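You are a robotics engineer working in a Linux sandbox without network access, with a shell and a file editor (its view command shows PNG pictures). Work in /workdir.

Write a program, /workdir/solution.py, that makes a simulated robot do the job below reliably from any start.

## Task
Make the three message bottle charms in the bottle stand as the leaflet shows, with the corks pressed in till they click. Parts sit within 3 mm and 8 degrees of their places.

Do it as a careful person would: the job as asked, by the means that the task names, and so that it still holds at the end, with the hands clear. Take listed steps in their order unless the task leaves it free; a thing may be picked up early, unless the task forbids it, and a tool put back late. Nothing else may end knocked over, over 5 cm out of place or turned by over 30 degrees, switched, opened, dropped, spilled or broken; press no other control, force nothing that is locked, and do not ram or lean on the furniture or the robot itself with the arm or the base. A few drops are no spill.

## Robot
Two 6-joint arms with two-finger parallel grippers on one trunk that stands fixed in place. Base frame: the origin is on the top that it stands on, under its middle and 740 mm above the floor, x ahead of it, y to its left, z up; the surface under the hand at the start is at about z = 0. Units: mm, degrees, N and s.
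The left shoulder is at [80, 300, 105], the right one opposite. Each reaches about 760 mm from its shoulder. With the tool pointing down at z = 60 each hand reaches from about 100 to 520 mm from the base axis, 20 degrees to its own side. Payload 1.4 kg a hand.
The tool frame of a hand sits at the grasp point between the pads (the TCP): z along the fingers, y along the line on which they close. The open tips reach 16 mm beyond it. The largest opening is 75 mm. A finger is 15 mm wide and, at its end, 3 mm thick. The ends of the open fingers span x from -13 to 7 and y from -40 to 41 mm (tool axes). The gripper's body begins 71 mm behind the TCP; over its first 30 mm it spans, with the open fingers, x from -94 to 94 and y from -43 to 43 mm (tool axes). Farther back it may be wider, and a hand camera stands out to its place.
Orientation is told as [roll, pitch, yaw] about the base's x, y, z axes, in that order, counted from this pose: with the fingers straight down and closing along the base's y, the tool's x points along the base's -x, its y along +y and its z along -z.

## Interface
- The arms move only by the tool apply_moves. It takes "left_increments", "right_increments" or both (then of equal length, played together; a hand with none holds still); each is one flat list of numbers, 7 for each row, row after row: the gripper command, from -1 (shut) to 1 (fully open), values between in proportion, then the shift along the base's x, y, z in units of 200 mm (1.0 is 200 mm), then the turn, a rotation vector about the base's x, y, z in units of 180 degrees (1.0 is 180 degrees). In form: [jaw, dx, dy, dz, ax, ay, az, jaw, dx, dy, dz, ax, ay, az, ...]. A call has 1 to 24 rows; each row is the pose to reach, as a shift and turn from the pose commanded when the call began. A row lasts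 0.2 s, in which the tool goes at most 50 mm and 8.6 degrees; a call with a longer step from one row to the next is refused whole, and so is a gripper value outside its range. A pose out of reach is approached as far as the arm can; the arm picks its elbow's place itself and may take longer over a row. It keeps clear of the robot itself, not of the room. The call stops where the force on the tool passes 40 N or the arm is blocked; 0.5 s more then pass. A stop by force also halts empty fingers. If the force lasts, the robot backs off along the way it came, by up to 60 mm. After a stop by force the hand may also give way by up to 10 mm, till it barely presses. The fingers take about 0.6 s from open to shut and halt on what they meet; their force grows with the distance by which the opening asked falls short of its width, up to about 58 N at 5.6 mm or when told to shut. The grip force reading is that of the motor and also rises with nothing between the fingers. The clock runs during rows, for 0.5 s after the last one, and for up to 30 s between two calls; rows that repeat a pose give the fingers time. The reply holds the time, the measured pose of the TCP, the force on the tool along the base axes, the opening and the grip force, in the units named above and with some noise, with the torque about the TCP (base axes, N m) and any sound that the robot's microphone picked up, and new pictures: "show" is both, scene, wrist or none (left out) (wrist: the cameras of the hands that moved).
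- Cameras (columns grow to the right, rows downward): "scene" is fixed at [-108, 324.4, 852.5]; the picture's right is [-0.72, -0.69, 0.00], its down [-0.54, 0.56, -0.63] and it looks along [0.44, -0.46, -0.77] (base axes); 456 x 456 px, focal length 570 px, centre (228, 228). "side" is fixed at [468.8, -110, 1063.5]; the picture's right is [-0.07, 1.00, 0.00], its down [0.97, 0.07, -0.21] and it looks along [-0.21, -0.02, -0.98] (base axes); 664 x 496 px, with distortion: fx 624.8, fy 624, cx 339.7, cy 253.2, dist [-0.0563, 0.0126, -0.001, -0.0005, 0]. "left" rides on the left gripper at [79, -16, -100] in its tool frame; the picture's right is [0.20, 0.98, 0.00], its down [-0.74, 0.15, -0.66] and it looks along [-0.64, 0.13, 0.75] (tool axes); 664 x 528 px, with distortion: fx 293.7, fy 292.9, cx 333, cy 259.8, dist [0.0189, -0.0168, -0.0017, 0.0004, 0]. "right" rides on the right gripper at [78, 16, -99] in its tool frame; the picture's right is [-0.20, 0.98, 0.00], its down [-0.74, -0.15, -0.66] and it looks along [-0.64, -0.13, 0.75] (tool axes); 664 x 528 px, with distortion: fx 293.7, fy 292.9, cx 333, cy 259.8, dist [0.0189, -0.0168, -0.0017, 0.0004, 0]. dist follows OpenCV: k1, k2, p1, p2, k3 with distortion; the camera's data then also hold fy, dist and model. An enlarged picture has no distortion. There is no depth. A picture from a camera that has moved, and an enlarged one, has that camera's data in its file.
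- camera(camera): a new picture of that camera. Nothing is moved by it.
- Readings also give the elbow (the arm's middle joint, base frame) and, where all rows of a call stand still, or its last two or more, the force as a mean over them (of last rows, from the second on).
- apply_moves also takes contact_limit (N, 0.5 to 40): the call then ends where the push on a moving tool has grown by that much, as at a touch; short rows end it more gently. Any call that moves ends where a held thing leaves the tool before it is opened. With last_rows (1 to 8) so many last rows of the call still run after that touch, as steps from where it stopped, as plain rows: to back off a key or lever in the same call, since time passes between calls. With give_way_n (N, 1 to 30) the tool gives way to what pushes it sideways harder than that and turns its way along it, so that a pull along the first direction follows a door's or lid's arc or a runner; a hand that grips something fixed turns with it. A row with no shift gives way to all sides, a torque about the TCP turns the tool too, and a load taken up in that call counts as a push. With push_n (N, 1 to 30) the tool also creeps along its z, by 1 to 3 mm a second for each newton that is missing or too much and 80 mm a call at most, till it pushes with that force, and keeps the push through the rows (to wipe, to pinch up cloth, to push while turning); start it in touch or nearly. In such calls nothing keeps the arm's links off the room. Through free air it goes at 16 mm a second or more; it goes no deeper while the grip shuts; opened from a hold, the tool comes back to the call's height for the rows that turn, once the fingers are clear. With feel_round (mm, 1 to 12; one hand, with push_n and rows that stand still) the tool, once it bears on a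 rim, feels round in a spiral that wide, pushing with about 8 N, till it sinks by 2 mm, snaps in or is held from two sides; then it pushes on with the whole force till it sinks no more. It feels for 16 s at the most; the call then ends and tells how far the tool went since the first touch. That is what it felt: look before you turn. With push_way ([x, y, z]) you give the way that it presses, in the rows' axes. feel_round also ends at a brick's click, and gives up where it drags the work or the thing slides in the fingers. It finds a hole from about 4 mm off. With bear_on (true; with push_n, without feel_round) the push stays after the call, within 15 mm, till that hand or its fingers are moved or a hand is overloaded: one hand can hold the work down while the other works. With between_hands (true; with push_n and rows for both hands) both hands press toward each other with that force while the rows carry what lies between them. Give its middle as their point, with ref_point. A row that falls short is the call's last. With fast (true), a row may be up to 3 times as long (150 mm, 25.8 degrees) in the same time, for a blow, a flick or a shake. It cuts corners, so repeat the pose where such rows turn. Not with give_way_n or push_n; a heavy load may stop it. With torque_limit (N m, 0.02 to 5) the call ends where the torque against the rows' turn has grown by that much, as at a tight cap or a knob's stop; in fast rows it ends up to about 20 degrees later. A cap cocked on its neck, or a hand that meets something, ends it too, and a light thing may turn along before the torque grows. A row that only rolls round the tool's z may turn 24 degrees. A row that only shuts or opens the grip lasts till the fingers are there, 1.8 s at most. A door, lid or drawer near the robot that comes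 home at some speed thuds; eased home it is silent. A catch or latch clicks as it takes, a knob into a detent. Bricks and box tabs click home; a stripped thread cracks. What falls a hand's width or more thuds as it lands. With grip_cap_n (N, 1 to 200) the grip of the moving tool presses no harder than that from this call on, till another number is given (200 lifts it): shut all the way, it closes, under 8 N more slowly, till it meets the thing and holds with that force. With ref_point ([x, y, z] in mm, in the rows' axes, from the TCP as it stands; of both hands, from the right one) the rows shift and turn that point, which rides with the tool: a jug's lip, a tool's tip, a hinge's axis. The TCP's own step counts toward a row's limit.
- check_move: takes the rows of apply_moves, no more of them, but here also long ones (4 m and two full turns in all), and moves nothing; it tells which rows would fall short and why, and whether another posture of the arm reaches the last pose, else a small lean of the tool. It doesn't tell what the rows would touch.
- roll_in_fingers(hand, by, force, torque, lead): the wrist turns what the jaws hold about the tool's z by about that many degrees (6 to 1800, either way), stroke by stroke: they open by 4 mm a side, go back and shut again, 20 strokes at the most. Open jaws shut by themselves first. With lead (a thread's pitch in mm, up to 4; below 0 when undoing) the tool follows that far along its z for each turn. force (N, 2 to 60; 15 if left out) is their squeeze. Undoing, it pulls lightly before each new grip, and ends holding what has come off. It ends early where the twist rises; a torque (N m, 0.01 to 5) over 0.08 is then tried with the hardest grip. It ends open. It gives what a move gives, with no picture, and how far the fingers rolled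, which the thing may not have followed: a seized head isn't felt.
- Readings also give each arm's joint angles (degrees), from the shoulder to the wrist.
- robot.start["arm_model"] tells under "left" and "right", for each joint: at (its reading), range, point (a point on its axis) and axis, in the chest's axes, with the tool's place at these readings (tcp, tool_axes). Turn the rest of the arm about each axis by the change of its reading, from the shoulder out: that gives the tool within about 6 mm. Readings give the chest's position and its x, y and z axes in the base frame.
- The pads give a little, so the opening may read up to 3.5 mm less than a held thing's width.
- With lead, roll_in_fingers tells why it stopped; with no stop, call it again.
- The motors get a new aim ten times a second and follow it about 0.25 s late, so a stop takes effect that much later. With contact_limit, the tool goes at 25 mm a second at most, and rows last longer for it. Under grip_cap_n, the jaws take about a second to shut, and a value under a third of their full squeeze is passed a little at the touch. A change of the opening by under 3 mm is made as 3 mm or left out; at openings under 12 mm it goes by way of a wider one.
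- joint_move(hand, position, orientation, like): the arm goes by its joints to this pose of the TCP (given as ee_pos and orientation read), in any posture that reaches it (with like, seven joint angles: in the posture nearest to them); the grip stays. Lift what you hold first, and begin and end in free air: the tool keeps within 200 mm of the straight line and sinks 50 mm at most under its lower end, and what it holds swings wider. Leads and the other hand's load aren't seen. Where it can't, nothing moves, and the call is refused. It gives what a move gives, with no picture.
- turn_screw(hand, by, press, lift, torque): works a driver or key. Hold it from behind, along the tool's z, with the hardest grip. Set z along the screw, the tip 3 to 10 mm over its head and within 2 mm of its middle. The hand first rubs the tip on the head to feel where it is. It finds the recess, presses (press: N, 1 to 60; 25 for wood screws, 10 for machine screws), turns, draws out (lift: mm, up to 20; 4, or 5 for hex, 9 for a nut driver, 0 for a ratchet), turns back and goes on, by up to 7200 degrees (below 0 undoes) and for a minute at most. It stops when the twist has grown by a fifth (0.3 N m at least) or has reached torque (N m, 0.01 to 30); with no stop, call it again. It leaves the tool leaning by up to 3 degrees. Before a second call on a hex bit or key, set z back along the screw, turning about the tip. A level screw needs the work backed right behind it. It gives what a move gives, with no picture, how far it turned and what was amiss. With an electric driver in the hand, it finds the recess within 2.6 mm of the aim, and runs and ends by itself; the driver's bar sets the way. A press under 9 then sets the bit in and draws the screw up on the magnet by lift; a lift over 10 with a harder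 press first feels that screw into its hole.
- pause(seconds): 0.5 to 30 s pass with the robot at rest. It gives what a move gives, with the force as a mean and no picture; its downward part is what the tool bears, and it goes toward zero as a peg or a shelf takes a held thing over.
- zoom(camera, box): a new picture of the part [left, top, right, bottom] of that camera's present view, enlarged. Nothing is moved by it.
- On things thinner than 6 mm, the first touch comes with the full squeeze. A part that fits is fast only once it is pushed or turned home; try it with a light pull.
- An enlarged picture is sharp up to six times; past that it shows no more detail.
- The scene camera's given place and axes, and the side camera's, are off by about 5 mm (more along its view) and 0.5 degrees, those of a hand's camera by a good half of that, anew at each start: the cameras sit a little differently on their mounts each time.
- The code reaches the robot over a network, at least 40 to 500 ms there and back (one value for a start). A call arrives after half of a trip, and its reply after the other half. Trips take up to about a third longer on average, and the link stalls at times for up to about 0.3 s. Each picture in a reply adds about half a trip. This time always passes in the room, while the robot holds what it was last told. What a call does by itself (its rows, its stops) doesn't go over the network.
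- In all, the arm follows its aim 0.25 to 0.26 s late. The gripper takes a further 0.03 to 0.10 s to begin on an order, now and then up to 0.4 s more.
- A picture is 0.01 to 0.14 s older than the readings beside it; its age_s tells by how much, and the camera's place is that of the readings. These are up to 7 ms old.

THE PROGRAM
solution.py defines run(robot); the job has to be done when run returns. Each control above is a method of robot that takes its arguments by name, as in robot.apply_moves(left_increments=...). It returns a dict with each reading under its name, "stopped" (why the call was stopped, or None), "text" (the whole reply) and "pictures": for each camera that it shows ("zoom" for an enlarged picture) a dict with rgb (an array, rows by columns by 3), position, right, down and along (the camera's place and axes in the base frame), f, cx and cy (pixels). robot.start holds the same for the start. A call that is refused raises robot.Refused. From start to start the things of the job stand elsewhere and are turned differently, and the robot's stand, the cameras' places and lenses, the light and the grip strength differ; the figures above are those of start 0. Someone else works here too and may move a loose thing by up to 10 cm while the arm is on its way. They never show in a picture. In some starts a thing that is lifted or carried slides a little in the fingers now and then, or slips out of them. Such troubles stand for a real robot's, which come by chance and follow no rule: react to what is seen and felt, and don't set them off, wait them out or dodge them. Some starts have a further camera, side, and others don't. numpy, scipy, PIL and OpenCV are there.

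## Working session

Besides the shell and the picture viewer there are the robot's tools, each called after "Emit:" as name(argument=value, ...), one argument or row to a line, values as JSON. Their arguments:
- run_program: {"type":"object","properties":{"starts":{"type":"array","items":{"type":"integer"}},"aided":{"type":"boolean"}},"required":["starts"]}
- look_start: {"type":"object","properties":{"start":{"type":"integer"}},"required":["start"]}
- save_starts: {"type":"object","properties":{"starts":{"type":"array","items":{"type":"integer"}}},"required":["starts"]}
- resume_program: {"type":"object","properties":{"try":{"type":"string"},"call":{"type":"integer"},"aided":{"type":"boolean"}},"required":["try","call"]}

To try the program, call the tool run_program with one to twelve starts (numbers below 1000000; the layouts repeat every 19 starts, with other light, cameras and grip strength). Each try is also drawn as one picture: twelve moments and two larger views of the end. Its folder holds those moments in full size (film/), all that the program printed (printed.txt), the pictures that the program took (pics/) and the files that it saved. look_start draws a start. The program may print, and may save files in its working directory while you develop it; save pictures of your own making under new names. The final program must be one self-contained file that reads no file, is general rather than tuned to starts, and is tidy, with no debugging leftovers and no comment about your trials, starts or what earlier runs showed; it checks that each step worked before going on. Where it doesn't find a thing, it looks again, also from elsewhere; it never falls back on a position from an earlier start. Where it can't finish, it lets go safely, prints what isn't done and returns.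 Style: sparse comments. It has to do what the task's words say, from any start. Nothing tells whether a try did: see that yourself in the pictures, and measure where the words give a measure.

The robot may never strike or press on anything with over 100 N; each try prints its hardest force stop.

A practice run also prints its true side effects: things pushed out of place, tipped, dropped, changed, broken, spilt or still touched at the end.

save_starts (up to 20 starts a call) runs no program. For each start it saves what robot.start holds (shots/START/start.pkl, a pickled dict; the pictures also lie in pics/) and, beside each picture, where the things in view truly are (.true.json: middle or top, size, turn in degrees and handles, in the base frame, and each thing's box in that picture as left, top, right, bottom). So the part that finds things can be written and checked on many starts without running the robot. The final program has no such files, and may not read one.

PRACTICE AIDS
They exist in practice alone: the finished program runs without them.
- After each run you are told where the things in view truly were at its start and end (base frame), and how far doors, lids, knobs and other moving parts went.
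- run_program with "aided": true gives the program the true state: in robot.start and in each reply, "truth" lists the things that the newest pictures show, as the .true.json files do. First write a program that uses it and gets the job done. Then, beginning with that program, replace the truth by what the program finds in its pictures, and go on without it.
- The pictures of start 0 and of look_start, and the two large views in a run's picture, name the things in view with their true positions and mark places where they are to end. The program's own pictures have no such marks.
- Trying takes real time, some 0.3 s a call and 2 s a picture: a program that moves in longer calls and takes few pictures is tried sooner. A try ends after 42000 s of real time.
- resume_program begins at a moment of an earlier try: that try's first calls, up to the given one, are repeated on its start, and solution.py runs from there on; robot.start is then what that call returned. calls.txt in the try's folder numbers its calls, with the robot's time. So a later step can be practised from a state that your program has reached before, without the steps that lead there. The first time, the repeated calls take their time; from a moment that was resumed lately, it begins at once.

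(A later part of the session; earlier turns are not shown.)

```bash
cd /workdir; cat src/c_room.py
```

```text
# ---------------------------------------------------------------- boards and stand

# In their own frames x runs along the rows of holes. A rack is (y, half length, half width, top, holes, radius).
BOARD, FELT, FELT_Z = (120, 130, 8), (115, 125), 8.45
STAND_TOP, STAND_FLOOR, HOLES = 22.0, 10.0, (-56, 0, 56)
RACKS = {
    "bottle board": [(60, 84, 25, 20, HOLES, 10.9), (-50, 84, 25, 18, HOLES, 8.0)],
    "scroll board": [(60, 100, 20, 18, (-75, -25, 25, 75), 6.9)],
    "stand": [(0, 84, 25, STAND_TOP, HOLES, 10.5)],
}
BRIGHTER, LESS_BLUE = np.array([1.0, 0, 0]), np.array([1.0, 0, -1])


def fixture_edges(name, eye):
    """Points on a fixture's edges, their directions, outward normals and the outward change of colour."""
    rows = []

    def box(y, a, b, z, change, wanted=lambda n, facing: True):
        for n, half, length in ((EX, a, b), (-EX, a, b), (EY, b, a), (-EY, b, a)):
            middle, along = n * half + (0, y, z), np.cross(EZ, n)
            if wanted(n, unit(eye - middle) @ n):
                t = np.arange(2.5 - length, length - 2, 4.0)[:, None]
                rows.append((middle + t * along, along, n, change))

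    for y, a, b, top, holes, radius in RACKS[name]:
        box(y, a - 0.15, b - 0.12, top, -BRIGHTER)
        n = bearing(np.arange(0, 360, 22.5))
        rows += [(n * radius + (x, y, top), np.cross(EZ, n), n, BRIGHTER) for x in holes]
    if name == "stand":
        box(0, 84, 25, 6, -BRIGHTER, lambda n, facing: facing > 0.25)
        box(0, 84, 30, 6, BRIGHTER, lambda n, facing: n[1] and -0.15 < facing < 0)
    else:
        box(0, *FELT, FELT_Z, LESS_BLUE)
    return [np.concatenate([np.broadcast_to(row[k], row[0].shape) for row in rows]) for k in range(4)]


def fixture_boxes(name):
    """Solid boxes standing on the table, as (y, half length, half width, top)."""
    return [rack[:4] for rack in RACKS[name]] + [(0, 84, 30, 6) if name == "stand" else (0, *BOARD)]


def match_edges(view, name, place, reach, T):
    """Pairs the fixture's edges with steps of colour up to reach pixels away."""
    own, along, out, change = fixture_edges(name, move(inv(place), T[:3, 3]))
    pts = move(place, own)
    uv, n = image_normals(view, pts, along @ place[:3, :3].T, out @ place[:3, :3].T, T)
    steps = np.arange(-reach - 1.5, reach + 1.6, 0.5)
    line = uv[:, None] + n[:, None] * steps[:, None]
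    colour = (sample(view.rgb, line) * change[:, None]).sum(-1)
    rise = (colour[:, 4:] - colour[:, :-4]) * view.sees(line[:, 2:-2])
    offset, height = peak(rise * (1 - 0.3 * (steps[2:-2] / (reach + 1)) ** 2), steps[2:-2])
    shown = view.sees(uv) & (norm(pts - T[:3, 3]) < 520) & (unit(pts - T[:3, 3])[:, 2] < -0.25)
    found = shown & (height > 0.045 * sample(view.rgb[..., 0], uv).clip(70))
    return own[found], n[found], (uv + n * offset[:, None])[found], int(shown.sum())


def felt_score(view, name, place, cameras):
    """For each camera pose, how well the outline of a board's felt agrees with the picture."""
    own, _, out, change = fixture_edges(name, EZ * 500)
    keep = change[:, 2] != 0
    inner, outer = (view.pixels(move(place, own[keep] + s * out[keep]), np.array(cameras)) for s in (-3, 3))
    step = blueness(sample(view.rgb, inner)) - blueness(sample(view.rgb, outer))
    return (np.clip(step, -0.1, 0.4) * view.sees(inner) * view.sees(outer)).sum(1)


def best_places(layers, kernels, pts, yaws, count):
    """Slides turned kernels over pictures from above; gives the best (x, y, yaw)."""
    found = []
    for yaw in yaws:
        score = sum(cv2.filter2D(layer.astype(np.float32), -1, kernel.astype(np.float32), borderType=cv2.BORDER_CONSTANT)
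                    for layer, kernel in zip(layers, kernels(yaw)))
        at = np.unravel_index(score.argmax(), score.shape)
        found.append((score[at], np.array([*pts[at][:2], yaw])))
    found.sort(key=lambda item: -item[0])
    kept = []
    for _, p in found:
        if all(norm(p[:2] - k[:2]) > 30 or abs(wrap(p[2] - k[2])) > 20 for k in kept):
            kept.append(p)
    return kept[:count]


def guess_places(view, name, taken):
    """Rough places of a fixture in one picture, outside the fixtures in taken."""
    stand = name == "stand"
    step, half = (2.0, 96) if stand else (5.0, 200)
    rgb, valid, pts = view.from_above((80, -850), (700, 420), step, STAND_TOP if stand else FELT_Z)
    for other, place in taken.items():
        if other != "stand":
            valid &= (np.abs(move(inv(place), pts)[..., :2]) > BOARD[:2]).any(-1)
    if valid.sum() * step ** 2 < 20000:
        return []
    span = np.arange(-half, half + 1, step)
    around = np.dstack([*np.meshgrid(span, span), np.zeros((len(span),) * 2)])
    if stand:
        light = np.log(rgb[..., 0] + 8)
        gx, gy = cv2.Sobel(light, -1, 1, 0), cv2.Sobel(light, -1, 0, 1)
        weight = cv2.erode(valid.astype(np.uint8), np.ones((5, 5))) / (np.hypot(gx, gy) + 0.5)

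        def holes(yaw):
            d = around[:, :, None] - np.outer(HOLES, bearing(yaw))
            ring = (unit(d) * np.exp(-0.5 * ((norm(d) - 10.5) / 1.8) ** 2)[..., None]).sum(2)
            return ring[..., 0], ring[..., 1]

        return best_places((gx * weight, gy * weight), holes, pts, np.arange(-180, 0, 2.0), 4)
    blue = blueness(rgb)
    felt = np.clip((blue - np.percentile(blue[valid], 25) - 0.4) / 0.25, -1, 1) * valid

    def pattern(yaw):
        x, y, _ = np.moveaxis(around @ turn(EZ, yaw), -1, 0)
        margin = np.maximum(np.abs(x) - FELT[0], np.abs(y) - FELT[1])
        kernel = np.where(margin < 0, 1.0, -1.5 * (margin < 25))
        for middle, a, b, *_ in RACKS[name]:
            kernel[(np.abs(x) < a) & (np.abs(y - middle) < b)] = -2.0
        return (kernel,)

    return best_places((felt,), pattern, pts, np.arange(-180, 180, 5.0), 3)


def find_leaflet(views, places):
    """The middle and direction of the leaflet's lower edge, with y pointing behind it."""
    votes = 0.0
    for view in views:
        rgb, valid, pts = view.from_above((250, -750), (800, 350), 4.0, 0.0)
        for name, place in places.items():
            valid &= (np.abs(move(inv(place), pts)[..., :2]) > np.add(fixture_boxes(name)[-1][1:3], 6)).any(-1)
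        if valid.sum() > 500:
            near = view.from_above((100, -650), (400, 150), 8.0, 0.0)
            wood = np.percentile(blueness(near[0])[near[1]], 30) if near[1].sum() > 100 else -0.55
            votes = votes + np.clip((blueness(rgb) - wood - 0.28) / 0.1, -1, 1) * valid
    span = np.arange(-260, 261, 4.0)
    around = np.dstack([*np.meshgrid(span, span), np.zeros((len(span),) * 2)])

    def edge(yaw):
        x, y, _ = np.moveaxis(around @ turn(EZ, yaw), -1, 0)
        sheet = np.clip(np.minimum(210 - np.abs(x), y) / 4, -1, 1)
        return (sheet * (np.abs(y) < 22) * (np.abs(x) < 255),)

    return flat(*best_places((np.clip(votes, -2, 2),), edge, pts, np.arange(-130, -49, 1.0), 1)[0])


# What sets a true tool pose off from the read one: (name, expected value, spread).
ARM_ERRORS = [
    ("offset", [0] * 6, [0.7, 1.0, 1.0, 2.5, 2.0, 2.0]),
    ("sag", [0, 0.045, 0.05, 0.25, 0.42, 0], [0, 0.02, 0.04, 0.1, 0.15, 0]),
    ("play", [-0.08, 0, 0, 0.15, 0.09, 0.11], [0.025, 0, 0, 0.06, 0.04, 0.05]),
    ("foot", [3, 0, -1, 0, -0.8, 0], [9, 6, 5, 0.4, 0.7, 0]),
    ("mount", [0] * 6, [2.2, 2.2, 2.2, 0.35, 0.35, 0.35]),
    ("drift", [0] * 6, [0.3, 0.3, 0.3, 0.06, 0.06, 0.06]),
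]
ERROR = {name: slice(6 * k, 6 * k + 6) for k, (name, _, _) in enumerate(ARM_ERRORS)}
ERROR_MEAN, ERROR_SPREAD = (np.concatenate([row[k] for row in ARM_ERRORS]).astype(float) for k in (1, 2))


def joint_error(errors, torque, lash):
    bearing_on = np.tanh(torque / 0.05)
    bearing_on[..., 0] = lash
    return errors[ERROR["offset"]] + errors[ERROR["sag"]] * torque + errors[ERROR["play"]] * bearing_on


class Estimate:
    """One Kalman filter over both arms' errors and the places of the fixtures."""

    def __init__(self):
        n = len(ERROR_MEAN)
        self.index = {"left": np.arange(n), "right": np.arange(n, 2 * n)}
        self.index.update({name: 2 * n + 3 * k + np.arange(3) for k, name in enumerate(RACKS)})
        self.x = np.concatenate([ERROR_MEAN, ERROR_MEAN, np.zeros(3 * len(RACKS))])
        self.P = np.diag(np.concatenate([ERROR_SPREAD, ERROR_SPREAD, np.ones(3 * len(RACKS))]) ** 2)
        self.known = set()

    def __getitem__(self, name):
        return self.x[self.index[name]]

    def place(self, name):
        return flat(*self[name])

    def places(self):
        return {name: self.place(name) for name in RACKS if name in self.known}

    def loosen(self, name, mm, degrees):
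        k = self.index[name]
        self.P[k, k] += np.square([mm, mm, degrees])

    def age(self, hand, travel):
        """The part of an arm's error that the model misses fades as the joints move."""
        k, keep = self.index[hand][ERROR["drift"]], math.exp(-0.02 - travel / 40)
        self.x[k] *= keep
        self.P[k] *= keep
        self.P[:, k] *= keep
        self.P[k, k] += (1 - keep ** 2) * ERROR_SPREAD[ERROR["drift"]] ** 2

    def sensitivity(self, hand, camera, x):
        """The camera's pose, and how it shifts and turns with each of the arm's errors."""
        T = camera(x[self.index[hand]])
        back = inv(T)

        def change(errors):
            D = back @ camera(errors)
            return np.r_[D[:3, 3], rotvec(D[:3, :3])]

        return T, slope(change, x[self.index[hand]])[1]

    def rows(self, view, hand, name, x, T, A, own):
        """Pixels of a fixture's points, and their Jacobian over the whole state."""
        at = x[self.index[name]]
        uv, J = slope(lambda d: view.pixels(move(flat(*(at + d[6:])), own), T @ nudge(d[:6])).ravel(), np.zeros(9))
        rows = np.zeros((len(uv), len(x)))
        rows[:, self.index[hand]], rows[:, self.index[name]] = J[:, :6] @ A, J[:, 6:]
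        return uv.reshape(-1, 2), rows.reshape(len(own), 2, -1)

    def doubt(self, view, hand, camera, names):
        """Largest spread, in pixels, of where the fixtures are expected."""
        T, A = self.sensitivity(hand, camera, self.x)
        spread = [0.0]
        for name in names:
            own = grid([-80, 0, 80], [0] if name == "stand" else [-100, 0, 100], [15])
            uv, rows = self.rows(view, hand, name, self.x, T, A, own)
            spread += [math.sqrt(np.trace(r @ self.P @ r.T)) for r in rows[view.sees(uv)]]
        return max(spread)

    def fit(self, view, hand, camera, names, prior, P, reach, x):
        """Fits fixtures' edges from x on; gives the state, its covariance and each one's (edges matched, in view)."""
        tally = {}
        for reach in [r for r in (14, 10, 7, 4.5, 3) if r <= reach] + [2, 2]:
            T, A = self.sensitivity(hand, camera, x)
            H, g = np.zeros_like(P), np.zeros_like(x)
            scale = reach / 3.5 if reach > 2 else 0.45
            for name in names:
                own, n, seen, shown = match_edges(view, name, flat(*x[self.index[name]]), reach, T)
                tally[name] = (0, shown)
                if len(own) >= 8:
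                    uv, rows = self.rows(view, hand, name, x, T, A, own)
                    r, rows = ((uv - seen) * n).sum(1), np.einsum("ij,ijk->ik", n, rows)
                    tally[name] = (int((np.abs(r) < 0.8).sum()), shown)
                    w = 1 / (1 + (r / scale) ** 2) / (2 * scale) ** 2
                    H += rows.T @ (rows * w[:, None])
                    g += rows.T @ (w * (rows @ (x - prior) - r))
            after = np.linalg.solve(np.eye(len(x)) + P @ H, P)
            x = prior + after @ g
        return x, (after + after.T) / 2, tally

    def aimed(self, view, hand, camera, names):
        """The state with the camera's direction searched coarsely, for an arm that is little known yet."""
        arm = self.index[hand]
        T, A = self.sensitivity(hand, camera, self.x)
        turns = grid(np.arange(-7, 7.1, 1.0), np.arange(-7, 7.1, 1.0), np.arange(-4, 4.1, 2.0))
        scores = sum(felt_score(view, name, self.place(name), [T @ pose(rot(t)) for t in turns]) for name in names)
        C = self.P[:, arm] @ A.T
        want = np.r_[0, 0, 0, turns[np.argmax(scores)]]
        return self.x + C @ np.linalg.solve(A @ C[arm] + np.diag([1, 1, 1, 0.01, 0.01, 0.01]), want)

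    def update(self, view, hand, camera):
        """Takes in a wide picture; gives the fixtures that matched and those that are not where they were."""
        names, lost, share = list(self.places()), [], {}
        while names:
            doubt = self.doubt(view, hand, camera, names)
            boards = [name for name in names if name != "stand"]
            start = self.aimed(view, hand, camera, boards) if doubt > 7 and boards else self.x
            x, P, tally = self.fit(view, hand, camera, names, self.x, self.P, 3 + 3 * doubt, start)
            share = {name: good / shown for name, (good, shown) in tally.items() if shown > 70}
            worst = min(share, key=share.get, default=None)
            if worst is None or share[worst] > 0.3:
                if share:
                    self.x, self.P = x, P
                break
            names.remove(worst)
            del share[worst]
            lost.append(worst)
        view.T = camera(self[hand])
        return list(share), lost

    def find(self, view, hand, camera, name):
        """Looks for a fixture anywhere in a wide picture."""
        taken = {other: place for other, place in self.places().items() if other != name}
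        k, best = self.index[name], (0.0, None, None)
        for guess in guess_places(view, name, taken):
            prior, P = self.x.copy(), self.P.copy()
            prior[k], P[k], P[:, k] = guess, 0, 0
            P[k, k] = np.square([30, 30, 10])
            x = prior
            for _ in range(2):
                x, after, tally = self.fit(view, hand, camera, [name], prior, P, 4.5 if name == "stand" else 14, x)
            good, shown = tally[name]
            holes = move(flat(*x[k]), grid([-75, -56, 0, 56, 75], [0], [STAND_TOP]))
            whole = view.sees(view.pixels(holes)).all() if name == "stand" else shown > 220
            if whole and good / max(shown, 1) > best[0]:
                best = (good / shown, x, after)
        if best[0] < (0.4 if name == "stand" else 0.6):
            return False
        _, self.x, self.P = best
        self.known.add(name)
        view.T = camera(self[hand])
        return True
```

```bash
cd /workdir; cat src/d_parts.py
```

```text
# ---------------------------------------------------------------- parts

# Colours as (log red/green, log green/blue), with the felt taken as neutral.
CHROMA = {"pink": (0.46, -0.11), "yellow": (0.18, 0.95), "teal": (-0.8, 0.01), "blue": (-0.37, -0.5),
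          "green": (-0.52, 0.58), "red": (1.08, 0.12), "purple": (0.4, -0.6)}
PEARLS, SCROLLS = ("pink", "yellow", "teal"), ("blue", "green", "red")
WOOD = np.array([0.175, 0.32])

# Convex solids of revolution as (z, radius) pairs; z points to the end that belongs on top.
TUBE, BORE, COLLAR = ((-29, 8.3), (-27.5, 9.75), (24, 9.75)), ((-26, 7.5), (24, 7.5)), ((24, 10), (29, 10))
HEAD, SHANK = ((-6, 9.75), (5, 9.75), (6, 8.8)), ((-14, 6.2), (-12, 7.25), (-6, 7.25))
EYELET, EYELET_Z, EYELET_RADIUS = ((6, 1.5), (8, 3.6), (11, 3.6), (13.2, 1.5)), 9.5, 3.0
ROLL, BAND = ((-15, 5.5), (-14.5, 6), (14.5, 6), (15, 5.5)), ((-7, 6.15), (7, 6.15))
BALL = tuple((6.5 * math.sin(a), 6.5 * math.cos(a)) for a in np.linspace(-1.5, 1.5, 17))
SOLIDS = {"bottle": [TUBE, COLLAR], "cork": [HEAD, SHANK, EYELET], "scroll": [ROLL], "pearl": [BALL]}

# Edges to look for: (sort, solid or circle, solids that hide it, spacing, weights of own colour, of light, of any contrast).
EDGES = {
    "bottle": [("outline", BORE, [COLLAR], 3.0, (1.2, 0, 0.15)), ("outline", TUBE, [COLLAR], 4.0, (0.4, 0, 0.8)),
               ("outline", COLLAR, [BORE], 1.5, (0, 0, 1.0)), ("band", (24, 10, -1), [], 1.5, (-0.5, 0, 0.8)),
               ("face", (29, 10.05, 1), [], 1.5, (0, 2.0, 0.3)), ("face", (29, 8.5, 1), [], 1.5, (0, -2.0, 0.3))],
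    "cork": [("outline", HEAD, [SHANK], 1.2, (1.2, 0, 0.25)), ("outline", SHANK, [HEAD], 1.2, (1.2, 0, 0.25))],
    "scroll": [("sides", BAND, [], 1.0, (1.5, 0, 0)), ("band", (-7, 6.15, -1), [], 1.0, (1.5, 0, 0)),
               ("band", (7, 6.15, 1), [], 1.0, (1.5, 0, 0)), ("outline", ROLL, [BAND], 1.5, (0, 0, 0.8))],
    "pearl": [("outline", BALL, [], 1.0, (1.2, 0, 0.2))],
}


def shades(rgb):
    """Light, colour along the line from felt to wood, and colour across it."""
    r, g, b = np.moveaxis(np.log(np.maximum(rgb, 0) + 4), -1, 0)
    return np.stack([b, g - b, r - g - (g - b) * WOOD[0] / WOOD[1]], axis=-1).astype(np.float32)


def ramp(x, zero, one):
    return np.clip((x - zero) / (one - zero), 0, 1)


def likeness(shade, name):
    """How much each pixel has of a material's or a colour's look, from 0 to 1."""
    along, across = shade[..., 1], shade[..., 2]
    if name == "cork":
        return ramp(across + 0.12 * np.minimum(along, 0.45), 0.055, 0.11) * ramp(along, 0.1, 0.35) * ramp(across, 0.25, 0.17)
    if name == "bottle":
        return ramp(across, 0.02, -0.07) * ramp(across, -0.2, -0.13) + ramp(across, 0.45, 0.25) * ramp(across, 0.1, 0.17)
    if name == "brass":
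        return ramp(across, -0.02, -0.12) * ramp(along, 0.35, 0.55)
    seen = np.stack([across + along * WOOD[0] / WOOD[1], along], axis=-1)
    want = np.array(CHROMA[name])
    share = seen @ want / (want @ want)
    astray = norm(seen - share[..., None] * want) / norm(want)
    return (ramp(share, *((0.42, 0.75) if name == "yellow" else (0.2, 0.65))) * ramp(astray, 0.45, 0.25)
            * ramp(share, 2.0, 1.6) * (ramp(across, -0.08, -0.18) if name == "yellow" else 1))


class Patch(View):
    """The part of a view round a point, looked at squarely and at a set number of pixels per mm."""

    def __init__(self, view, point, half, scale):
        away = norm(point - view.eye)
        n = int(half * scale)
        R = Rotation.align_vectors([point - view.eye], [view.T[:3, 2]])[0].as_matrix() @ view.T[:3, :3]
        self.T, self.scale, self.f = pose(R, view.eye), scale, away * scale
        self.c, self.size = np.array([n, n], float), np.array([2 * n + 1] * 2)
        self.grain = away / view.f
        H = np.array([[view.f, 0, view.c[0]], [0, view.f, view.c[1]], [0, 0, 1]]) @ view.T[:3, :3].T @ R
        H = H @ np.array([[1, 0, -n], [0, 1, -n], [0, 0, self.f]])
        shrink = 0.4 / (self.grain * scale)
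        rgb = cv2.GaussianBlur(view.rgb, (0, 0), shrink) if shrink > 0.6 else view.rgb
        flags = dict(dsize=tuple(self.size.tolist()), flags=cv2.INTER_LINEAR | cv2.WARP_INVERSE_MAP)
        self.rgb = cv2.warpPerspective(rgb, H, borderMode=cv2.BORDER_REPLICATE, **flags)
        self.free = cv2.warpPerspective(view.free, H, **flags)
        self.gains = view.gains

    def shade(self, blur):
        rgb = cv2.GaussianBlur(self.rgb, (0, 0), blur * self.scale)
        shade = shades(rgb * self.gains)
        shade[..., 2] *= ramp(rgb.max(-1), 253, 243)
        return shade

    def layers(self, name, blur):
        shade = self.shade(blur)
        return np.dstack([shade, likeness(shade, name)]).astype(np.float32)


@functools.lru_cache(None)
def rings(solid, step=7.5):
    return np.vstack([bearing(np.arange(0, 360, step)) * r + EZ * z for z, r in solid])


def silhouette(view, T, solid):
    """The corners of a solid's outline, in its own frame and in the picture."""
    own = rings(solid)
    uv = view.pixels(move(T, own))
    order = cv2.convexHull(uv.astype(np.float32), returnPoints=False)[:, 0]
    return own[order], uv[order]


def region(patch, T, solids, grow=0.0):
    """Mask of some solids, grown by some mm."""
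    mask = np.zeros(patch.size[::-1], np.uint8)
    for solid in solids:
        cv2.fillConvexPoly(mask, np.round(silhouette(patch, T, solid)[1] * 16).astype(np.int32), 1, cv2.LINE_8, 4)
    n = 2 * int(abs(grow) * patch.scale + 0.5) + 1
    return (cv2.dilate if grow > 0 else cv2.erode)(mask, cv2.getStructuringElement(cv2.MORPH_ELLIPSE, (n, n))) > 0


def edge_points(patch, T, sort, shape, spacing):
    """Points on one edge in the part's frame and in the picture, with their outward normals there."""
    if sort in ("outline", "sides"):
        own, uv = (np.vstack([a, a[:1]]) for a in silhouette(patch, T, shape))
        run = np.r_[0, np.cumsum(norm(np.diff(uv, axis=0)))]
        at = np.linspace(0, run[-1], int(run[-1] / patch.scale / spacing), endpoint=False) + 0.01
        k = np.searchsorted(run, at) - 1
        if sort == "sides":
            at, k = (a[own[k, 2] != own[k + 1, 2]] for a in (at, k))
        t = ((at - run[k]) / (run[k + 1] - run[k]))[:, None]
        n = unit(uv[k + 1] - uv[k])[:, ::-1] * (1, -1)
        return own[k] * (1 - t) + own[k + 1] * t, uv[k] * (1 - t) + uv[k + 1] * t, n
    z, r, up = shape
    out = bearing(np.arange(0, 360, math.degrees(spacing / r)))
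    sight = unit(move(inv(T), patch.eye) - out * r - EZ * z)
    out = out[(sight * out).sum(1) > 0.15 if sort == "band" else sight[:, 2] * up > 0.25]
    own, away = out * r + EZ * z, out if sort == "face" else EZ * up
    return (own, *image_normals(patch, move(T, own), np.cross(EZ, out) @ T[:3, :3].T, away @ T[:3, :3].T))


def part_edges(patch, T, kind):
    """All edges of a kind of part: own points, pixels, normals and weights."""
    rows = []
    for sort, shape, covers, spacing, weights in EDGES[kind]:
        own, uv, n = edge_points(patch, T, sort, shape, spacing)
        keep = np.ones(len(uv), bool)
        for cover in covers:
            corners = silhouette(patch, T, cover)[1]
            sides = unit(np.roll(corners, -1, axis=0) - corners)[:, ::-1] * (1, -1)
            keep &= (uv @ sides.T - (corners * sides).sum(1)).max(1) > 0.3 * patch.scale
        rows.append(np.hstack([own, uv, n, np.broadcast_to(weights, own.shape)])[keep])
    return np.split(np.vstack(rows), [3, 5, 7], axis=1)


def edge_strength(layers, uv, n, weights, width):
    """How well the picture steps as expected at uv, which may have a further axis of places to try."""
    step = sample(layers, uv - n[:, None] * width) - sample(layers, uv + n[:, None] * width)
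    contrast = np.sqrt((step[..., 0] / 0.3) ** 2 + (step[..., 1] / 0.13) ** 2 + (step[..., 2] / 0.12) ** 2)
    own, light, any_ = weights.T[..., None]
    return own * step[..., 3] + light * step[..., 0] + any_ * 1.5 * np.tanh(contrast / 1.5)


def along_axis(axis, like=np.eye(3)):
    """The frame like a given one whose z is the axis."""
    return Rotation.align_vectors([axis], [like[:, 2]])[0].as_matrix() @ like


def spread(mm, degrees):
    return np.diag(np.square(np.r_[np.broadcast_to(mm, 3), np.broadcast_to(degrees, 3)]).astype(float))


def shifted(T, six):
    return pose(rot(six[3:]) @ T[:3, :3], T[:3, 3] + six[:3])


class Part:
    """A loose part with its pose T, and that pose's covariance P."""

    def __init__(self, kind, colour, T, P=None):
        self.kind, self.colour, self.T = kind, colour, T
        self.P = spread(2, 5) if P is None else P
        self.score, self.home = 0.0, None

    def __str__(self):
        return f"{self.colour} {self.kind}" if self.colour else self.kind

    @property
    def place(self):
        return self.T[:3, 3]

    @property
    def axis(self):
        return self.T[:3, 2]

    @property
    def radius(self):
        return max(r for _, r in SOLIDS[self.kind][0])

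    @property
    def reach(self):
        return max(math.hypot(*pair) for solid in SOLIDS[self.kind] for pair in solid)

    @property
    def look(self):
        return self.colour or self.kind

    def points(self):
        """Points on the surface, in the part's own frame."""
        return np.vstack([rings(solid[::len(solid) // 5 + 1], 30) for solid in SOLIDS[self.kind]] + [rings(((0, self.radius),), 30)])

    def depth(self, axis):
        """How far the part reaches below its middle with its axis so."""
        return max(r * norm(axis[:2]) - z * axis[2] for solid in SOLIDS[self.kind] for z, r in solid)

    def distance(self, pts):
        own = move(inv(self.T), pts)
        if self.kind == "pearl":
            return norm(own) - self.radius
        d = np.array([[norm(own[..., :2]) - max(r for _, r in solid), np.maximum(solid[0][0] - own[..., 2], own[..., 2] - solid[-1][0])]
                      for solid in SOLIDS[self.kind]])
        return (np.hypot(*np.maximum(d, 0).swapaxes(0, 1)) + np.minimum(d.max(1), 0)).min(0)

    def slide(self, view, poses, reach):
        """Slides the part's edges over a view, for each of some poses; gives the best scores and places."""
        middle = np.mean([T[:3, 3] for T in poses], axis=0)
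        patch = Patch(view, middle, self.reach + reach + max(norm(T[:3, 3] - middle) for T in poses) + 8, 2.5)
        layers, scores, places = patch.layers(self.look, 0.6), [], []
        offsets = grid(*[np.arange(-int(reach), int(reach) + 0.5)] * 2)
        offsets = offsets[norm(offsets) <= reach + 0.5]
        for T in poses:
            _, uv, n, weights = part_edges(patch, T, self.kind)
            keep = slice(None, None, len(uv) // 80 + 1)
            tried = uv[keep, None] + offsets * patch.scale
            seen = patch.sees(tried)
            score = (np.tanh(edge_strength(layers, tried, n[keep], weights[keep], patch.scale)) * seen).sum(0)
            score = score / (0.7 * seen.sum(0) + 0.3 * len(seen))
            scores.append(score.max())
            places.append(T[:3, 3] + patch.T[:3, :2] @ offsets[score.argmax()] * norm(T[:3, 3] - view.eye) / norm(middle - view.eye))
        return np.array(scores), np.array(places)

    def fit(self, view, prior, P, start=None):
        """Fits the edges closely; gives the share that matched, the pose and its covariance."""
        start = prior if start is None else start
        patch = Patch(view, start[:3, 3], self.reach + 9, 7.0)
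        x = np.r_[start[:3, 3] - prior[:3, 3], rotvec(start[:3, :3] @ prior[:3, :3].T), 0.0]
        information = np.linalg.inv(np.block([[P, np.zeros((6, 1))], [np.zeros((1, 6)), 0.06 ** 2]]))
        finest, share, H = max(0.28, 1.3 * patch.grain), 0.0, information
        for reach, width in ((1.8, max(0.6, finest)), (1.0, max(0.45, finest)), (0.6, finest)):
            layers = patch.layers(self.look, 0.55 * width)
            steps = np.linspace(-1, 1, 15) * (reach + width / 2)
            for _ in range(3):
                T = shifted(prior, x[:6])
                own, uv, n, weights = part_edges(patch, T, self.kind)
                line = uv[:, None] + n[:, None] * steps[:, None] * patch.scale
                seen = patch.sees(line).all(1)
                if seen.sum() < 12:
                    return 0.0, prior, P
                strength = sum(edge_strength(layers, line + d * n[:, None, ::-1] * (1, -1), n, weights, width * patch.scale)
                               for d in (-2.5, 0, 2.5)) / 3
                r, height = peak(strength * (1 - 0.3 * (steps / steps[-1]) ** 2), steps)
                r, trust = r - x[6], ramp(height, 0.15, 0.6) * seen
                J = slope(lambda d: (patch.pixels(move(shifted(T, d), own)) * n).sum(1) / patch.scale, np.zeros(6))[1]
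                J = np.column_stack([J, np.ones(len(J))])
                w = trust / (1 + (r / (0.3 * reach)) ** 2) / (0.2 + patch.grain) ** 2
                H = J.T @ (J * w[:, None]) + information
                x = x + np.linalg.solve(H, J.T @ (w * r) - information @ x)
                share = (trust * (np.abs(r) < 0.2 + 0.6 * patch.grain)).sum() / (0.8 * seen.sum() + 0.2 * len(seen))
        return share, shifted(prior, x[:6]), np.linalg.inv(H)[:6, :6]

    def colouring(self, view, T):
        """How much of the part's face has its colour, and how mottled it is."""
        patch = Patch(view, T[:3, 3], self.reach + 4, 3.0)
        near_end = ((7, 6), (15, 6)) if (view.eye - T[:3, 3]) @ T[:3, 2] > 0 else ((-15, 6), (-7, 6))
        shown, hiding = {"bottle": ([BORE], [COLLAR]), "cork": ([HEAD, SHANK], []),
                         "scroll": ([BAND], [near_end]), "pearl": ([BALL], [])}[self.kind]
        inside = region(patch, T, shown, -1.5 if self.kind == "cork" else -0.8) & ~region(patch, T, hiding, 0.5) & (patch.free > 0)
        if inside.sum() < 40:
            return 0.0, 0.0
        mottle = np.abs(patch.shade(0.4)[..., 0] - patch.shade(1.2)[..., 0])
        return patch.layers(self.look, 0.5)[..., 3][inside].mean(), np.median(mottle[inside])

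    def marks(self, view, T):
        """From -1 to 1: whether a cork's eyelet or a bottle's collar shows where it should."""
        patch = Patch(view, T[:3, 3], self.reach + 5, 4.0)
        eye = move(inv(T), view.eye)
        if self.kind == "bottle":
            side, shade = 10 * bearing(heading(eye) + np.arange(-60, 61, 8.0)), patch.shade(0.3)
            uv = [patch.pixels(move(T, np.vstack([side + EZ * (z + d) for d in (-1.3, 0, 1.3)]))) for z in (26.5, 20)]
            if min(patch.sees(a).mean() for a in uv) < 0.3:
                return 0.0
            if unit(eye)[2] > 0.8:
                return 1.0
            collar, glass = (np.median(sample(shade, a)[patch.sees(a)], axis=0) for a in uv)
            return ramp(collar[0] - glass[0], -0.1, 0.25) + ramp(abs(collar[1] - 0.13), 0.15, 0.06) - 1
        if self.kind != "cork":
            return 0.0
        brass = patch.layers("brass", 0.2)[..., 3] * patch.free
        due = region(patch, T, [EYELET], 0.7) & (patch.free > 0)
        if eye[2] < 0:
            due &= ~region(patch, T, [HEAD], -0.7)
        found, astray, area = (a.sum() / patch.scale ** 2 for a in (brass[due], brass[~due], due))
        return (min(found, 6) - min(astray, 6) - np.clip(0.25 * (area - 22) - found, 0, 6)) / 6

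    def axes(self, across=None):
        """Directions that the axis may have, within a plane if its normal is given."""
        if self.kind == "pearl":
            return EZ[None]
        level, step = (4, 7) if self.kind == "bottle" else (10, 25)
        rows = [EZ[None], -EZ[None], bearing(np.arange(0, 360, level))]
        for rise in np.radians(np.arange(step, 80, step)):
            ring = bearing(np.linspace(0, 360, int(360 / step * math.cos(rise)), endpoint=False)) * math.cos(rise)
            rows += [ring + EZ * math.sin(rise), ring - EZ * math.sin(rise)]
        axes = np.vstack(rows)
        keep = axes[:, 2] >= (0 if self.kind == "scroll" else -1)
        if across is not None:
            keep[2:] &= np.abs(axes[2:] @ unit(across)) < 0.14
        return axes[keep]

    def locate(self, views, poses, reach, P):
        """The best of some poses, fitted in the last view and then in those before; gives (quality, pose, covariance)."""
        scores, places = self.slide(views[-1], poses, reach)
        tilts = np.array([abs(T[2, 2]) for T in poses])
        tried, best = [], (-9.0, 0.0, poses[0], P)
        for k in np.argsort(0.03 * ((tilts > 0.01) & (tilts < 0.99)) - scores):
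            if len(tried) < 5 and all(angle(poses[k][:3, 2], other) > 22 for other in tried) and scores[k] > 0.5 * scores.max():
                tried.append(poses[k][:3, 2])
                T, after, total, quality = pose(poses[k][:3, :3], places[k]), P, 0.0, None
                for view in views[::-1]:
                    start = T if quality is None else pose(T[:3, :3], self.slide(view, [T], 6)[1][0])
                    share, *fitted = self.fit(view, T, after + spread(0.4, 0.5), start)
                    score = (share + self.slide(view, [fitted[0]], 1)[0][0]) / 2 + 0.1 * self.marks(view, fitted[0])
                    if quality is None or score > 0.35:
                        T, after = fitted
                    quality, total = score if quality is None else quality, total + max(score, 0.3)
                total -= 0.04 * (0.1 < abs(T[2, 2]) < 0.99)
                if total > best[0]:
                    best = (total, quality, T, after)
        return best[1:]

    def plausible(self, view, T, quality):
        colour, mottle = self.colouring(view, T)
        if self.kind == "bottle":
            return quality > 0.6 or (quality > 0.38 and colour > 0.45)
        if self.kind == "cork":
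            return quality > 0.45 and colour > 0.45 and mottle > 0.022
        return quality > 0.45 and colour > 0.55

    def eyelet(self, view):
        """A cork's pose with x in the plane of its eyelet, and how clearly that shows."""
        patch = Patch(view, move(self.T, EZ * EYELET_Z), 7, 10.0)
        brass = patch.layers("brass", 0.12)[..., 3]
        around, yaws, scores = np.radians(np.arange(0, 360, 10))[:, None], np.arange(0, 180, 1.5), []
        for yaw in yaws:
            loop = move(self.T, EZ * EYELET_Z + EYELET_RADIUS * (np.cos(around) * bearing(yaw) + np.sin(around) * EZ))
            drawn = np.zeros(patch.size, np.float32)
            cv2.polylines(drawn, [np.round(patch.pixels(loop) * 16).astype(np.int32)], True, 1.0, 13, cv2.LINE_8, 4)
            scores.append(2 * cv2.matchTemplate(brass, drawn[15:-15, 15:-15], cv2.TM_CCORR).max() / (drawn.sum() + brass.sum()))
        scores = np.array(scores)
        weight = np.maximum(scores - (0.85 * scores.max() + 0.15 * scores.min()), 0)
        return self.T @ pose(turn(EZ, heading(weight @ bearing(2 * yaws)) / 2)), scores.max()


# ---------------------------------------------------------------- spotting parts

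def summits(image, least, apart):
    """Row and column of the local maxima, highest first."""
    top = np.argwhere((image >= cv2.dilate(image, np.ones((apart, apart)))) & (image > least))
    return top[np.argsort(-image[tuple(top.T)])][:12]


def cloth_mask(view):
    """Where the floral fabric is in a wide picture."""
    pink = (likeness(shades(view.rgb * view.gains), "pink") > 0.5).astype(np.uint8) * view.free
    count, labels, stats, centres = cv2.connectedComponentsWithStats(pink)
    per_pixel = (view.eye[2] / view.f) ** 2
    mask = np.isin(labels, [k for k in range(1, count) if stats[k, 4] * per_pixel > 700]).astype(np.uint8)
    return cv2.morphologyEx(mask, cv2.MORPH_CLOSE, cv2.getStructuringElement(cv2.MORPH_ELLIPSE, (13, 13)))


def spot(view, looks):
    """Places in a wide picture that may show a part: (strength, look, point, direction of its length)."""
    low = np.maximum(view.eye[:2] - 420, (90, -860))
    high = np.maximum(np.minimum(view.eye[:2] + 420, (720, 420)), low + 80)
    rgb, valid, pts = view.from_above(low, high, 1.0, 15.0)
    valid &= (norm(pts - view.eye) < 540) & (unit(pts - view.eye)[..., 2] < -0.52)
    shade = shades(rgb * view.gains)
    shade[..., 2] *= ramp(rgb.max(-1), 253, 243)
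    cloth = sample(cv2.dilate(cloth_mask(view), np.ones((5, 5))), view.pixels(pts)) > 0
    found = []
    for look in looks:
        own = (likeness(shade, look) * valid).astype(np.float32)
        if look != "bottle":
            own[cloth] = 0
            blob = cv2.GaussianBlur(own, (0, 0), 3.5) - 0.5 * cv2.GaussianBlur(own, (0, 0), 12)
            found += [(blob[i, j], look, pts[i, j], None) for i, j in summits(blob, 0.36 if look == "cork" else 0.17, 17)]
            continue
        own[cloth] = np.minimum(own[cloth], 0.4)
        span = np.arange(-36, 37.0)
        around, yaws, bars = np.dstack([*np.meshgrid(span, span), np.zeros((73, 73))]), np.arange(0, 180, 7.5), []
        for yaw in yaws:
            x, y, _ = np.abs(np.moveaxis(around @ turn(EZ, yaw), -1, 0))
            bar, beside = (x < 25) & (y < 7), (x < 36) & (y < 15) & ((x > 28) | (y > 10))
            bars.append(cv2.filter2D(own, -1, (bar / bar.sum() - beside / beside.sum()).astype(np.float32)))
        bars = np.array(bars)
        best = bars.max(0)
        found += [(best[i, j], look, pts[i, j], bearing(yaws[bars[:, i, j].argmax()])) for i, j in summits(best, 0.3, 17)]
    if "bottle" in looks:
        rgb, valid, pts = view.from_above(low, high, 1.0, 62.0)
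        light = np.log(rgb[..., 2] + 4)

        def at(offset):
            return cv2.warpAffine(light, np.c_[np.eye(2), -offset[:2]], light.shape[::-1], borderMode=cv2.BORDER_REPLICATE)

        ring = sum(np.clip(at(9.3 * d) - np.maximum(at(6.3 * d), at(12.3 * d)), -0.1, 0.2) for d in bearing(np.arange(0, 360, 22.5))) / 3.2
        ring *= valid & (norm(pts - view.eye) < 500) & (unit(pts - view.eye)[..., 2] < -0.6)
        found += [(ring[i, j] + 0.2, "bottle", pts[i, j], EZ) for i, j in summits(ring, 0.2, 17)]
    return sorted(found, key=lambda item: -item[0])
```

```bash
cd /workdir; cat src/e_arm.py src/f_cell.py
```

```text
# ---------------------------------------------------------------- arms

def slab(*sections):
    """Corners of a solid given by sections (z, x from, x to, y from, y to)."""
    return np.array([(x, y, z) for z, x0, x1, y0, y1 in sections for x in (x0, x1) for y in (y0, y1)], float)


def skin(corners, step):
    """Points along the edges and across the faces of a solid of two sections."""
    a, b, c = (np.linspace(0, 1, int(norm(corners[k] - corners[0]) / step) + 2) for k in (4, 2, 1))
    t = grid(a, b, c)
    t = t[((t == 0) | (t == 1)).any(1)]
    weights = np.prod([np.where(grid([0, 1], [0, 1], [0, 1])[:, k], t[:, k:k + 1], 1 - t[:, k:k + 1]) for k in range(3)], axis=0)
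    return weights @ corners


# A finger's sections, with y counted outward from its pad.
FINGER = [(16, -6, 6.5, 0, 3), (6, -15.5, 7, 0, 5), (-10, -30.5, 7, 0, 8.5), (-34, -54, 7.5, 0, 19), (-52, -95, 8, 0, 27), (-68, -96, 8, 0, 27)]
BODY = [slab((-64, -94, 8, -43, 43), (-86, -94, 8, -43, 43)), slab((-86, -90, -14, -28, 28), (-175, -72, -14, -28, 28))]
FULL_OPENING = 75.0


def fingers(opening):
    solids = [slab(a, b) + (0, opening / 2, 0) for a, b in zip(FINGER, FINGER[1:])]
    return solids + [solid * (1, -1, 1) for solid in solids]


# Balls on the wrist and the forearm, as (link, centre with all joints at zero, radius).
ARM_BALLS = ([(3, (339, 0, z), 42) for z in (470, 500)] + [(3, (300, 0, 440), 42), (2, (265, 0, 429), 48)]
             + [(2, (x, 0, 429), 38) for x in (80, 140, 200)] + [(2, (20, 0, 369), 60)])
UPPER_BALLS = [(1, (20, 0, z), 42) for z in (170, 235, 300)] + [(0, (10, 0, z), 52) for z in (40, 100)]


class Arm:
    """One arm: its commands, its readings, and the true poses behind them."""

    def __init__(self, robot, hand, estimate):
        self.robot, self.hand, self.estimate = robot, hand, estimate
        self.side = 1 if hand == "left" else -1
        self.base = shift((60, 300 * self.side, 0))
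        self.reply, self.jaw, self.lash, self.travelled = robot.start, 1.0, 0.0, 0.0
        self.command = read_pose(robot.start, hand)
        self.q = ik(inv(self.base) @ self.command)
        self.mount, self.mount_count = inv(self.command) @ View(robot.start["pictures"][hand]).told, 1
        block = self.mount[:3, 3] + (4, 0, -10)
        self.camera_points = np.vstack([block + grid(*[(-17, 17)] * 3), np.linspace(block, (-10, block[1], -125), 6)])

    @property
    def errors(self):
        return self.estimate[self.hand]

    @property
    def opening(self):
        return self.reply[self.hand + "_gripper_width"]

    @property
    def force(self):
        return np.array(self.reply.get(self.hand + "_mean force", self.reply[self.hand + "_ft_force"]))

    def foot(self, errors):
        return self.base @ nudge(errors[ERROR["foot"]])

    def true_pose(self, q, errors=None, torque=None):
        errors = self.errors if errors is None else errors
        q = q + joint_error(errors, loads(q) if torque is None else torque, self.lash)
        return self.foot(errors) @ fk(q) @ nudge(errors[ERROR["drift"]])

    def joints_for(self, T):
        """The readings at which the tool truly stands at T."""
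        errors = self.errors
        q = ik(inv(self.foot(errors)) @ T @ inv(nudge(errors[ERROR["drift"]])))
        return q - joint_error(errors, loads(q - errors[ERROR["offset"]]), self.lash)

    @property
    def tool(self):
        return self.true_pose(self.q)

    @property
    def lens(self):
        """The camera's pose in the tool's frame."""
        return nudge(self.errors[ERROR["mount"]]) @ self.mount

    def shape(self, q, opening):
        """Points and radii that cover the hand and the forearm, for many sets of joint angles."""
        own = np.vstack([skin(solid, 7 if solid[:, 2].min() >= -20 else 24) for solid in fingers(opening)]
                        + [skin(solid, 34) for solid in BODY] + [self.camera_points])
        frames = [self.foot(self.errors) @ T for T in links(q + joint_error(self.errors, loads(q), 0.0))]
        pts = [move(frames[5] @ TOOL, own)] + [move(frames[k], [centre]) for k, centre, _ in ARM_BALLS]
        spare = np.clip(-own[:, 2] * 0.08, 0, 7)
        return np.concatenate(pts, axis=1), np.r_[spare, [ball[2] for ball in ARM_BALLS]]

    def balls(self, which):
        frames = links(self.q)
        return [(move(self.base @ frames[k], centre), radius) for k, centre, radius in which]

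    def note(self, reply):
        self.reply = reply
        self.arrive(ik(inv(self.base) @ read_pose(reply, self.hand)))

    def arrive(self, q):
        if np.isfinite(q).all():
            self.lash = float(np.clip(self.lash + (q[0] - self.q[0]) / 0.08, -1, 1))
            self.travelled += np.abs(q - self.q).max()
            self.q = q

    def follow(self, path, jaws=None, **options):
        """Plays rows of joint angles; gives the reason if the robot stopped them."""
        poses = self.base @ fk(np.array(path))
        jaws = [self.jaw] * len(poses) if jaws is None else jaws
        for k in range(0, len(poses), 24):
            rows = [[jaw, *(T[:3, 3] - self.command[:3, 3]) / 200, *rotvec(T[:3, :3] @ self.command[:3, :3].T) / 180]
                    for jaw, T in zip(jaws[k:k + 24], poses[k:k + 24])]
            reply = self.robot.apply_moves(**{self.hand + "_increments": np.ravel(rows).tolist()}, **options)
            self.command, self.jaw = poses[k + len(rows) - 1], jaws[k + len(rows) - 1]
            if not reply["stopped"]:
                for q in path[k:k + len(rows)]:
                    if abs(q[0] - self.q[0]) > 0.5:
                        self.arrive(q)
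            self.note(reply)
            if reply["stopped"]:
                self.command = read_pose(reply, self.hand)
                return reply["stopped"]
        return None

    @property
    def aim(self):
        """The joint angles that are commanded."""
        return ik(inv(self.base) @ self.command)

    def straight(self, T, step=20.0, start=None):
        """Joint angles along a straight line to a true pose."""
        A = self.true_pose(self.aim if start is None else start)
        far, turned = gap(A, T)
        n = int(max(far / step, turned / min(7.0, step / 2))) + 1
        return self.joints_for(np.array([blend(A, T, (k + 1) / n) for k in range(n)]))

    def line(self, T, step=20.0, rest=1, **options):
        path = self.straight(T, step)
        if slack(path).min() < -1:
            raise Trouble("a straight move is out of reach")
        return self.follow([*path, *[path[-1]] * rest], **options)

    def swing(self, stops):
        """Goes through sets of joint angles, in rows as long as are allowed."""
        path, q = [], self.aim
        for goal in stops:
            n = 1
            while True:
                steps = np.linspace(q, goal, n + 1)
                poses = fk(steps)
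                if all(far < 38 and turned < 7.8 for far, turned in map(gap, poses, poses[1:])):
                    break
                n += 1
            path += list(steps[1:])
            q = goal
        return self.follow(path + [q])

    def set_opening(self, mm, rows=3, **options):
        jaw = float(np.clip(2 * mm / FULL_OPENING - 1, -1, 1))
        return self.follow([self.aim] * rows, [jaw] * rows, **options)

    def mask(self, view):
        T = view.T @ inv(self.lens)
        for solid in fingers(self.opening) + BODY:
            view.hide(move(T, solid), 1.0)

    def picture(self):
        """A wide picture, and the camera's pose as a function of this arm's errors."""
        view = View(self.robot.camera(camera=self.hand)["pictures"][self.hand])
        self.mount_count += 1
        q = ik(inv(self.base) @ view.told @ inv(self.mount))
        torque = loads(q)
        self.estimate.age(self.hand, self.travelled)
        self.travelled = 0.0

        def camera(errors):
            return self.true_pose(q, errors, torque) @ nudge(errors[ERROR["mount"]]) @ self.mount

        view.T = camera(self.errors)
        self.mask(view)
        return view, camera

    def enlarge(self, wide, pts, most=6.0):
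        """An enlarged picture round some points of a wide one."""
        uv = wide.pixels(pts)
        half = np.clip(((uv.max(0) - uv.min(0)) / wide.size).max(), 1 / most, 1) * (wide.size - 1) / 2
        middle = np.clip((uv.max(0) + uv.min(0)) / 2, half, wide.size - 1 - half)
        box = np.round(np.r_[middle - half, middle + half]).astype(int).tolist()
        view = View(self.robot.zoom(camera=self.hand, box=box)["pictures"]["zoom"])
        view.T = wide.T @ inv(wide.told) @ view.told
        self.mask(view)
        return view


# ---------------------------------------------------------------- finding ways

def box_distance(own, y, a, b, top):
    d = np.stack([np.abs(own[..., 0]) - a, np.abs(own[..., 1] - y) - b, own[..., 2] - top], axis=-1)
    return norm(np.maximum(d, 0)) + np.minimum(d.max(-1), 0)


class Cell:
    """Both arms and what stands round them."""

    def __init__(self, robot):
        self.robot, self.estimate = robot, Estimate()
        self.arms = {hand: Arm(robot, hand, self.estimate) for hand in ("right", "left")}
        self.leaflet, self.parts = None, []
        self.random = np.random.default_rng(0)

    def ground(self, p):
        """Height of what stands at a place."""
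        z = 0.0
        for name, place in self.estimate.places().items():
            own = move(inv(place), p)
            z = max([z] + [top for y, a, b, top in fixture_boxes(name) if abs(own[0]) < a and abs(own[1] - y) < b])
        return z

    def distance(self, pts, skip=()):
        """Distance from points to the nearest thing on the table."""
        shape, pts = pts.shape[:-1], pts.reshape(-1, 3)
        d = np.minimum(pts[:, 2], norm(pts[:, :2] - (10, 0)) - 65)
        if self.leaflet is None:
            return np.minimum(np.minimum(d, pts[:, 2] - 80), 0.9 * (400 - pts[:, 0]) + 0.45 * pts[:, 2]).reshape(shape)
        x, y, z = move(inv(self.leaflet), pts).T
        sheet = np.stack([np.abs(x) - 214, 0.45 * z - 0.89 * y - 1, z - 270], axis=-1)
        d = np.minimum(d, norm(np.maximum(sheet, 0)) + np.minimum(sheet.max(-1), 0))
        low = pts[:, 2] < 150
        near, e = pts[low], d[low]
        for name, place in self.estimate.places().items():
            own = move(inv(place), near)
            for box in fixture_boxes(name):
                e = np.minimum(e, box_distance(own, *box))
        for part in self.parts:
            if part not in skip:
                close = np.abs(near - part.T[:3, 3]).max(1) < 110
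                e[close] = np.minimum(e[close], part.distance(near[close]))
        d[low] = e
        return d.reshape(shape)

    def room_for(self, arm, q, opening, skip=(), carried=None):
        """Free room round the arm at each set of joint angles; far below zero where they are out of range."""
        q = np.asarray(q).reshape(-1, 6)
        room = np.full(len(q), -99.0)
        other = self.arms["left" if arm.hand == "right" else "right"]
        balls = other.balls(ARM_BALLS + UPPER_BALLS + [(5, (440, 0, 410), 115)]) + arm.balls(UPPER_BALLS[3:])
        for chunk in np.array_split(np.flatnonzero(slack(q) > 0), len(q) // 300 + 1):
            if len(chunk):
                pts, radii = arm.shape(q[chunk], opening)
                if carried is not None:
                    pts = np.concatenate([pts, move(arm.true_pose(q[chunk]), carried)], axis=1)
                    radii = np.r_[radii, np.zeros(len(carried))]
                d = self.distance(pts, skip) - radii
                coarse = radii > 5
                for centre, radius in balls:
                    d[:, coarse] = np.minimum(d[:, coarse], norm(pts[:, coarse] - centre) - radius - radii[coarse])
                room[chunk] = np.minimum(d.min(1), self.room_from_itself(arm, q[chunk]))
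        return room

    @staticmethod
    def room_from_itself(arm, q):
        frames = links(q)
        hand = move(frames[5] @ TOOL, np.vstack([arm.camera_points[:8], BODY[0], [(0, 0, 16)]]))
        own = [(k, centre, radius) for k, centre, radius in ARM_BALLS + UPPER_BALLS if k in (1, 2)]
        return np.min([norm(hand - move(frames[k], [centre])).min(1) - radius - 6 for k, centre, radius in own], axis=0)

    def way(self, arm, goal, skip=(), carried=None):
        """Sets of joint angles to go through, clear of everything."""
        start, opening = arm.aim, arm.opening
        ends = self.room_for(arm, [start, goal], opening, skip, carried)

        def clear(stops):
            q = np.vstack([np.linspace(a, b, int(np.abs(a - b).max() / 2.5) + 2) for a, b in zip([start] + stops, stops)])
            tips = fk(q)[:, :3, 3]
            need = [min(end, 15) - 0.5 + 0.12 * np.maximum(np.abs(q - q[k]).max(1) * 2, norm(tips - tips[k]))
                    for end, k in zip(ends, (0, -1))]
            return (self.room_for(arm, q, opening, skip, carried) >= np.minimum(np.minimum(*need), 22)).all()

        def raised(q, by):
            T = arm.true_pose(q)
            for inward in (0, 0.5, 1.0):
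                back = unit((arm.base[:3, 3] - T[:3, 3]) * (1, 1, 0)) * by * inward
                up = np.clip(arm.joints_for(shift(EZ * by + back) @ T), LOW + 1, HIGH - 1)
                if np.isfinite(up).all():
                    return up
            return q

        tries = [[goal]] + [[raised(start, a), raised(goal, b), goal] for a, b in ((30, 30), (70, 70), (0, 110), (110, 0), (120, 120))]
        for k in range(60):
            if k < len(tries):
                stops = tries[k]
            else:
                middle = np.clip((start + goal) / 2 + self.random.normal((0, -15, -10, 0, 0, 0), 18), LOW + 1, HIGH - 1)
                stops = [raised(start, self.random.uniform(10, 90)), middle, raised(goal, self.random.uniform(10, 90)), goal]
            if clear(stops):
                return stops
        return None

    def travel(self, arm, goal, skip=(), carried=None):
        stops = self.way(arm, goal, skip, carried)
        if stops is None:
            raise Trouble("no free way for the " + arm.hand + " arm")
        stopped = arm.swing(stops)
        if stopped:
            raise Trouble("the " + arm.hand + " arm was stopped: " + stopped)

    def park(self, arm):
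        goal = np.array([0, -25, -5, 75, 0, 0.0])
        if np.abs(arm.q - goal).max() > 3:
            self.travel(arm, goal)

    def look(self, arm):
        """A wide picture whose pose is fitted to the fixtures."""
        view, camera = arm.picture()
        view.matched, lost = self.estimate.update(view, arm.hand, camera)
        for name in RACKS:
            if name in lost or (name not in self.estimate.known and (name != "stand" or view.matched)):
                if self.estimate.find(view, arm.hand, camera, name):
                    view.matched.append(name)
        return view

    def viewpoints(self, arm, target, distance, slant=0.0, toward=None, unlike=()):
        """Joint angles from which the hand's camera has a point in plain view, best first."""
        rays = np.array([-turn(EZ, b) @ turn(EY, a) @ EZ for a in range(0, 61, 10) for b in range(0, 360, 30 if a else 360)])
        rolls = turn(EZ, np.arange(0, 360, 15.0))
        sight = unit(arm.lens[:3, :3] @ (0, -0.42, 1))
        frames = []
        for ray in rays:
            level = Rotation.align_vectors([ray], [EZ])[0].as_matrix()
            R = level @ rolls @ Rotation.align_vectors([EZ], [sight])[0].as_matrix()
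            frames.append(pose(R, np.asarray(target) - ray * distance - R @ arm.lens[:3, 3]))
        q, rays = arm.joints_for(np.concatenate(frames)), np.repeat(rays, len(rolls), axis=0)
        keep = slack(q) > 2
        q, rays = q[keep], rays[keep]
        cost = np.abs(angle(rays, -EZ) - slant) + 0.08 * np.abs(q - arm.q).max(1)
        if toward is not None:
            cost += 0.3 * angle(rays, toward)
        for seen in unlike:
            cost += 0.5 * np.maximum(70 - np.abs(q - seen).max(1), 0)
        q = q[np.argsort(cost)[:300]]
        return q[self.room_for(arm, q, arm.opening) > 20]

    def look_at(self, arm, target, distance, **options):
        for q in self.viewpoints(arm, target, distance, **options)[:4]:
            stops = self.way(arm, q)
            if stops is not None:
                stopped = arm.swing(stops)
                if stopped:
                    raise Trouble("the " + arm.hand + " arm was stopped: " + stopped)
                return self.look(arm)
        return None

    def map_room(self):
        """Finds the boards, the stand and the leaflet, and calibrates both arms on them."""
        views = []
        tours = {"right": [(320, -480), (300, -250), (360, -20), (340, -400), (300, -200), (330, -600)],
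                 "left": [(340, 40), (380, 120), (320, -40), (360, 20)]}
        self.park(self.arms["left"])
        for hand, targets in tours.items():
            arm, used = self.arms[hand], []
            for k, target in enumerate(targets * 2):
                if k >= len(targets) and len(self.estimate.known) == len(RACKS):
                    break
                view = self.look_at(arm, (*target, 0), 370 if k < 3 else 300, slant=10 * (k % 3), unlike=used)
                used.append(arm.q)
                if view is not None and view.matched:
                    views.append(view)
            self.park(arm)
        missing = set(RACKS) - self.estimate.known
        if missing:
            raise Trouble("not found: " + ", ".join(missing))
        self.leaflet = find_leaflet(views, self.estimate.places())
```

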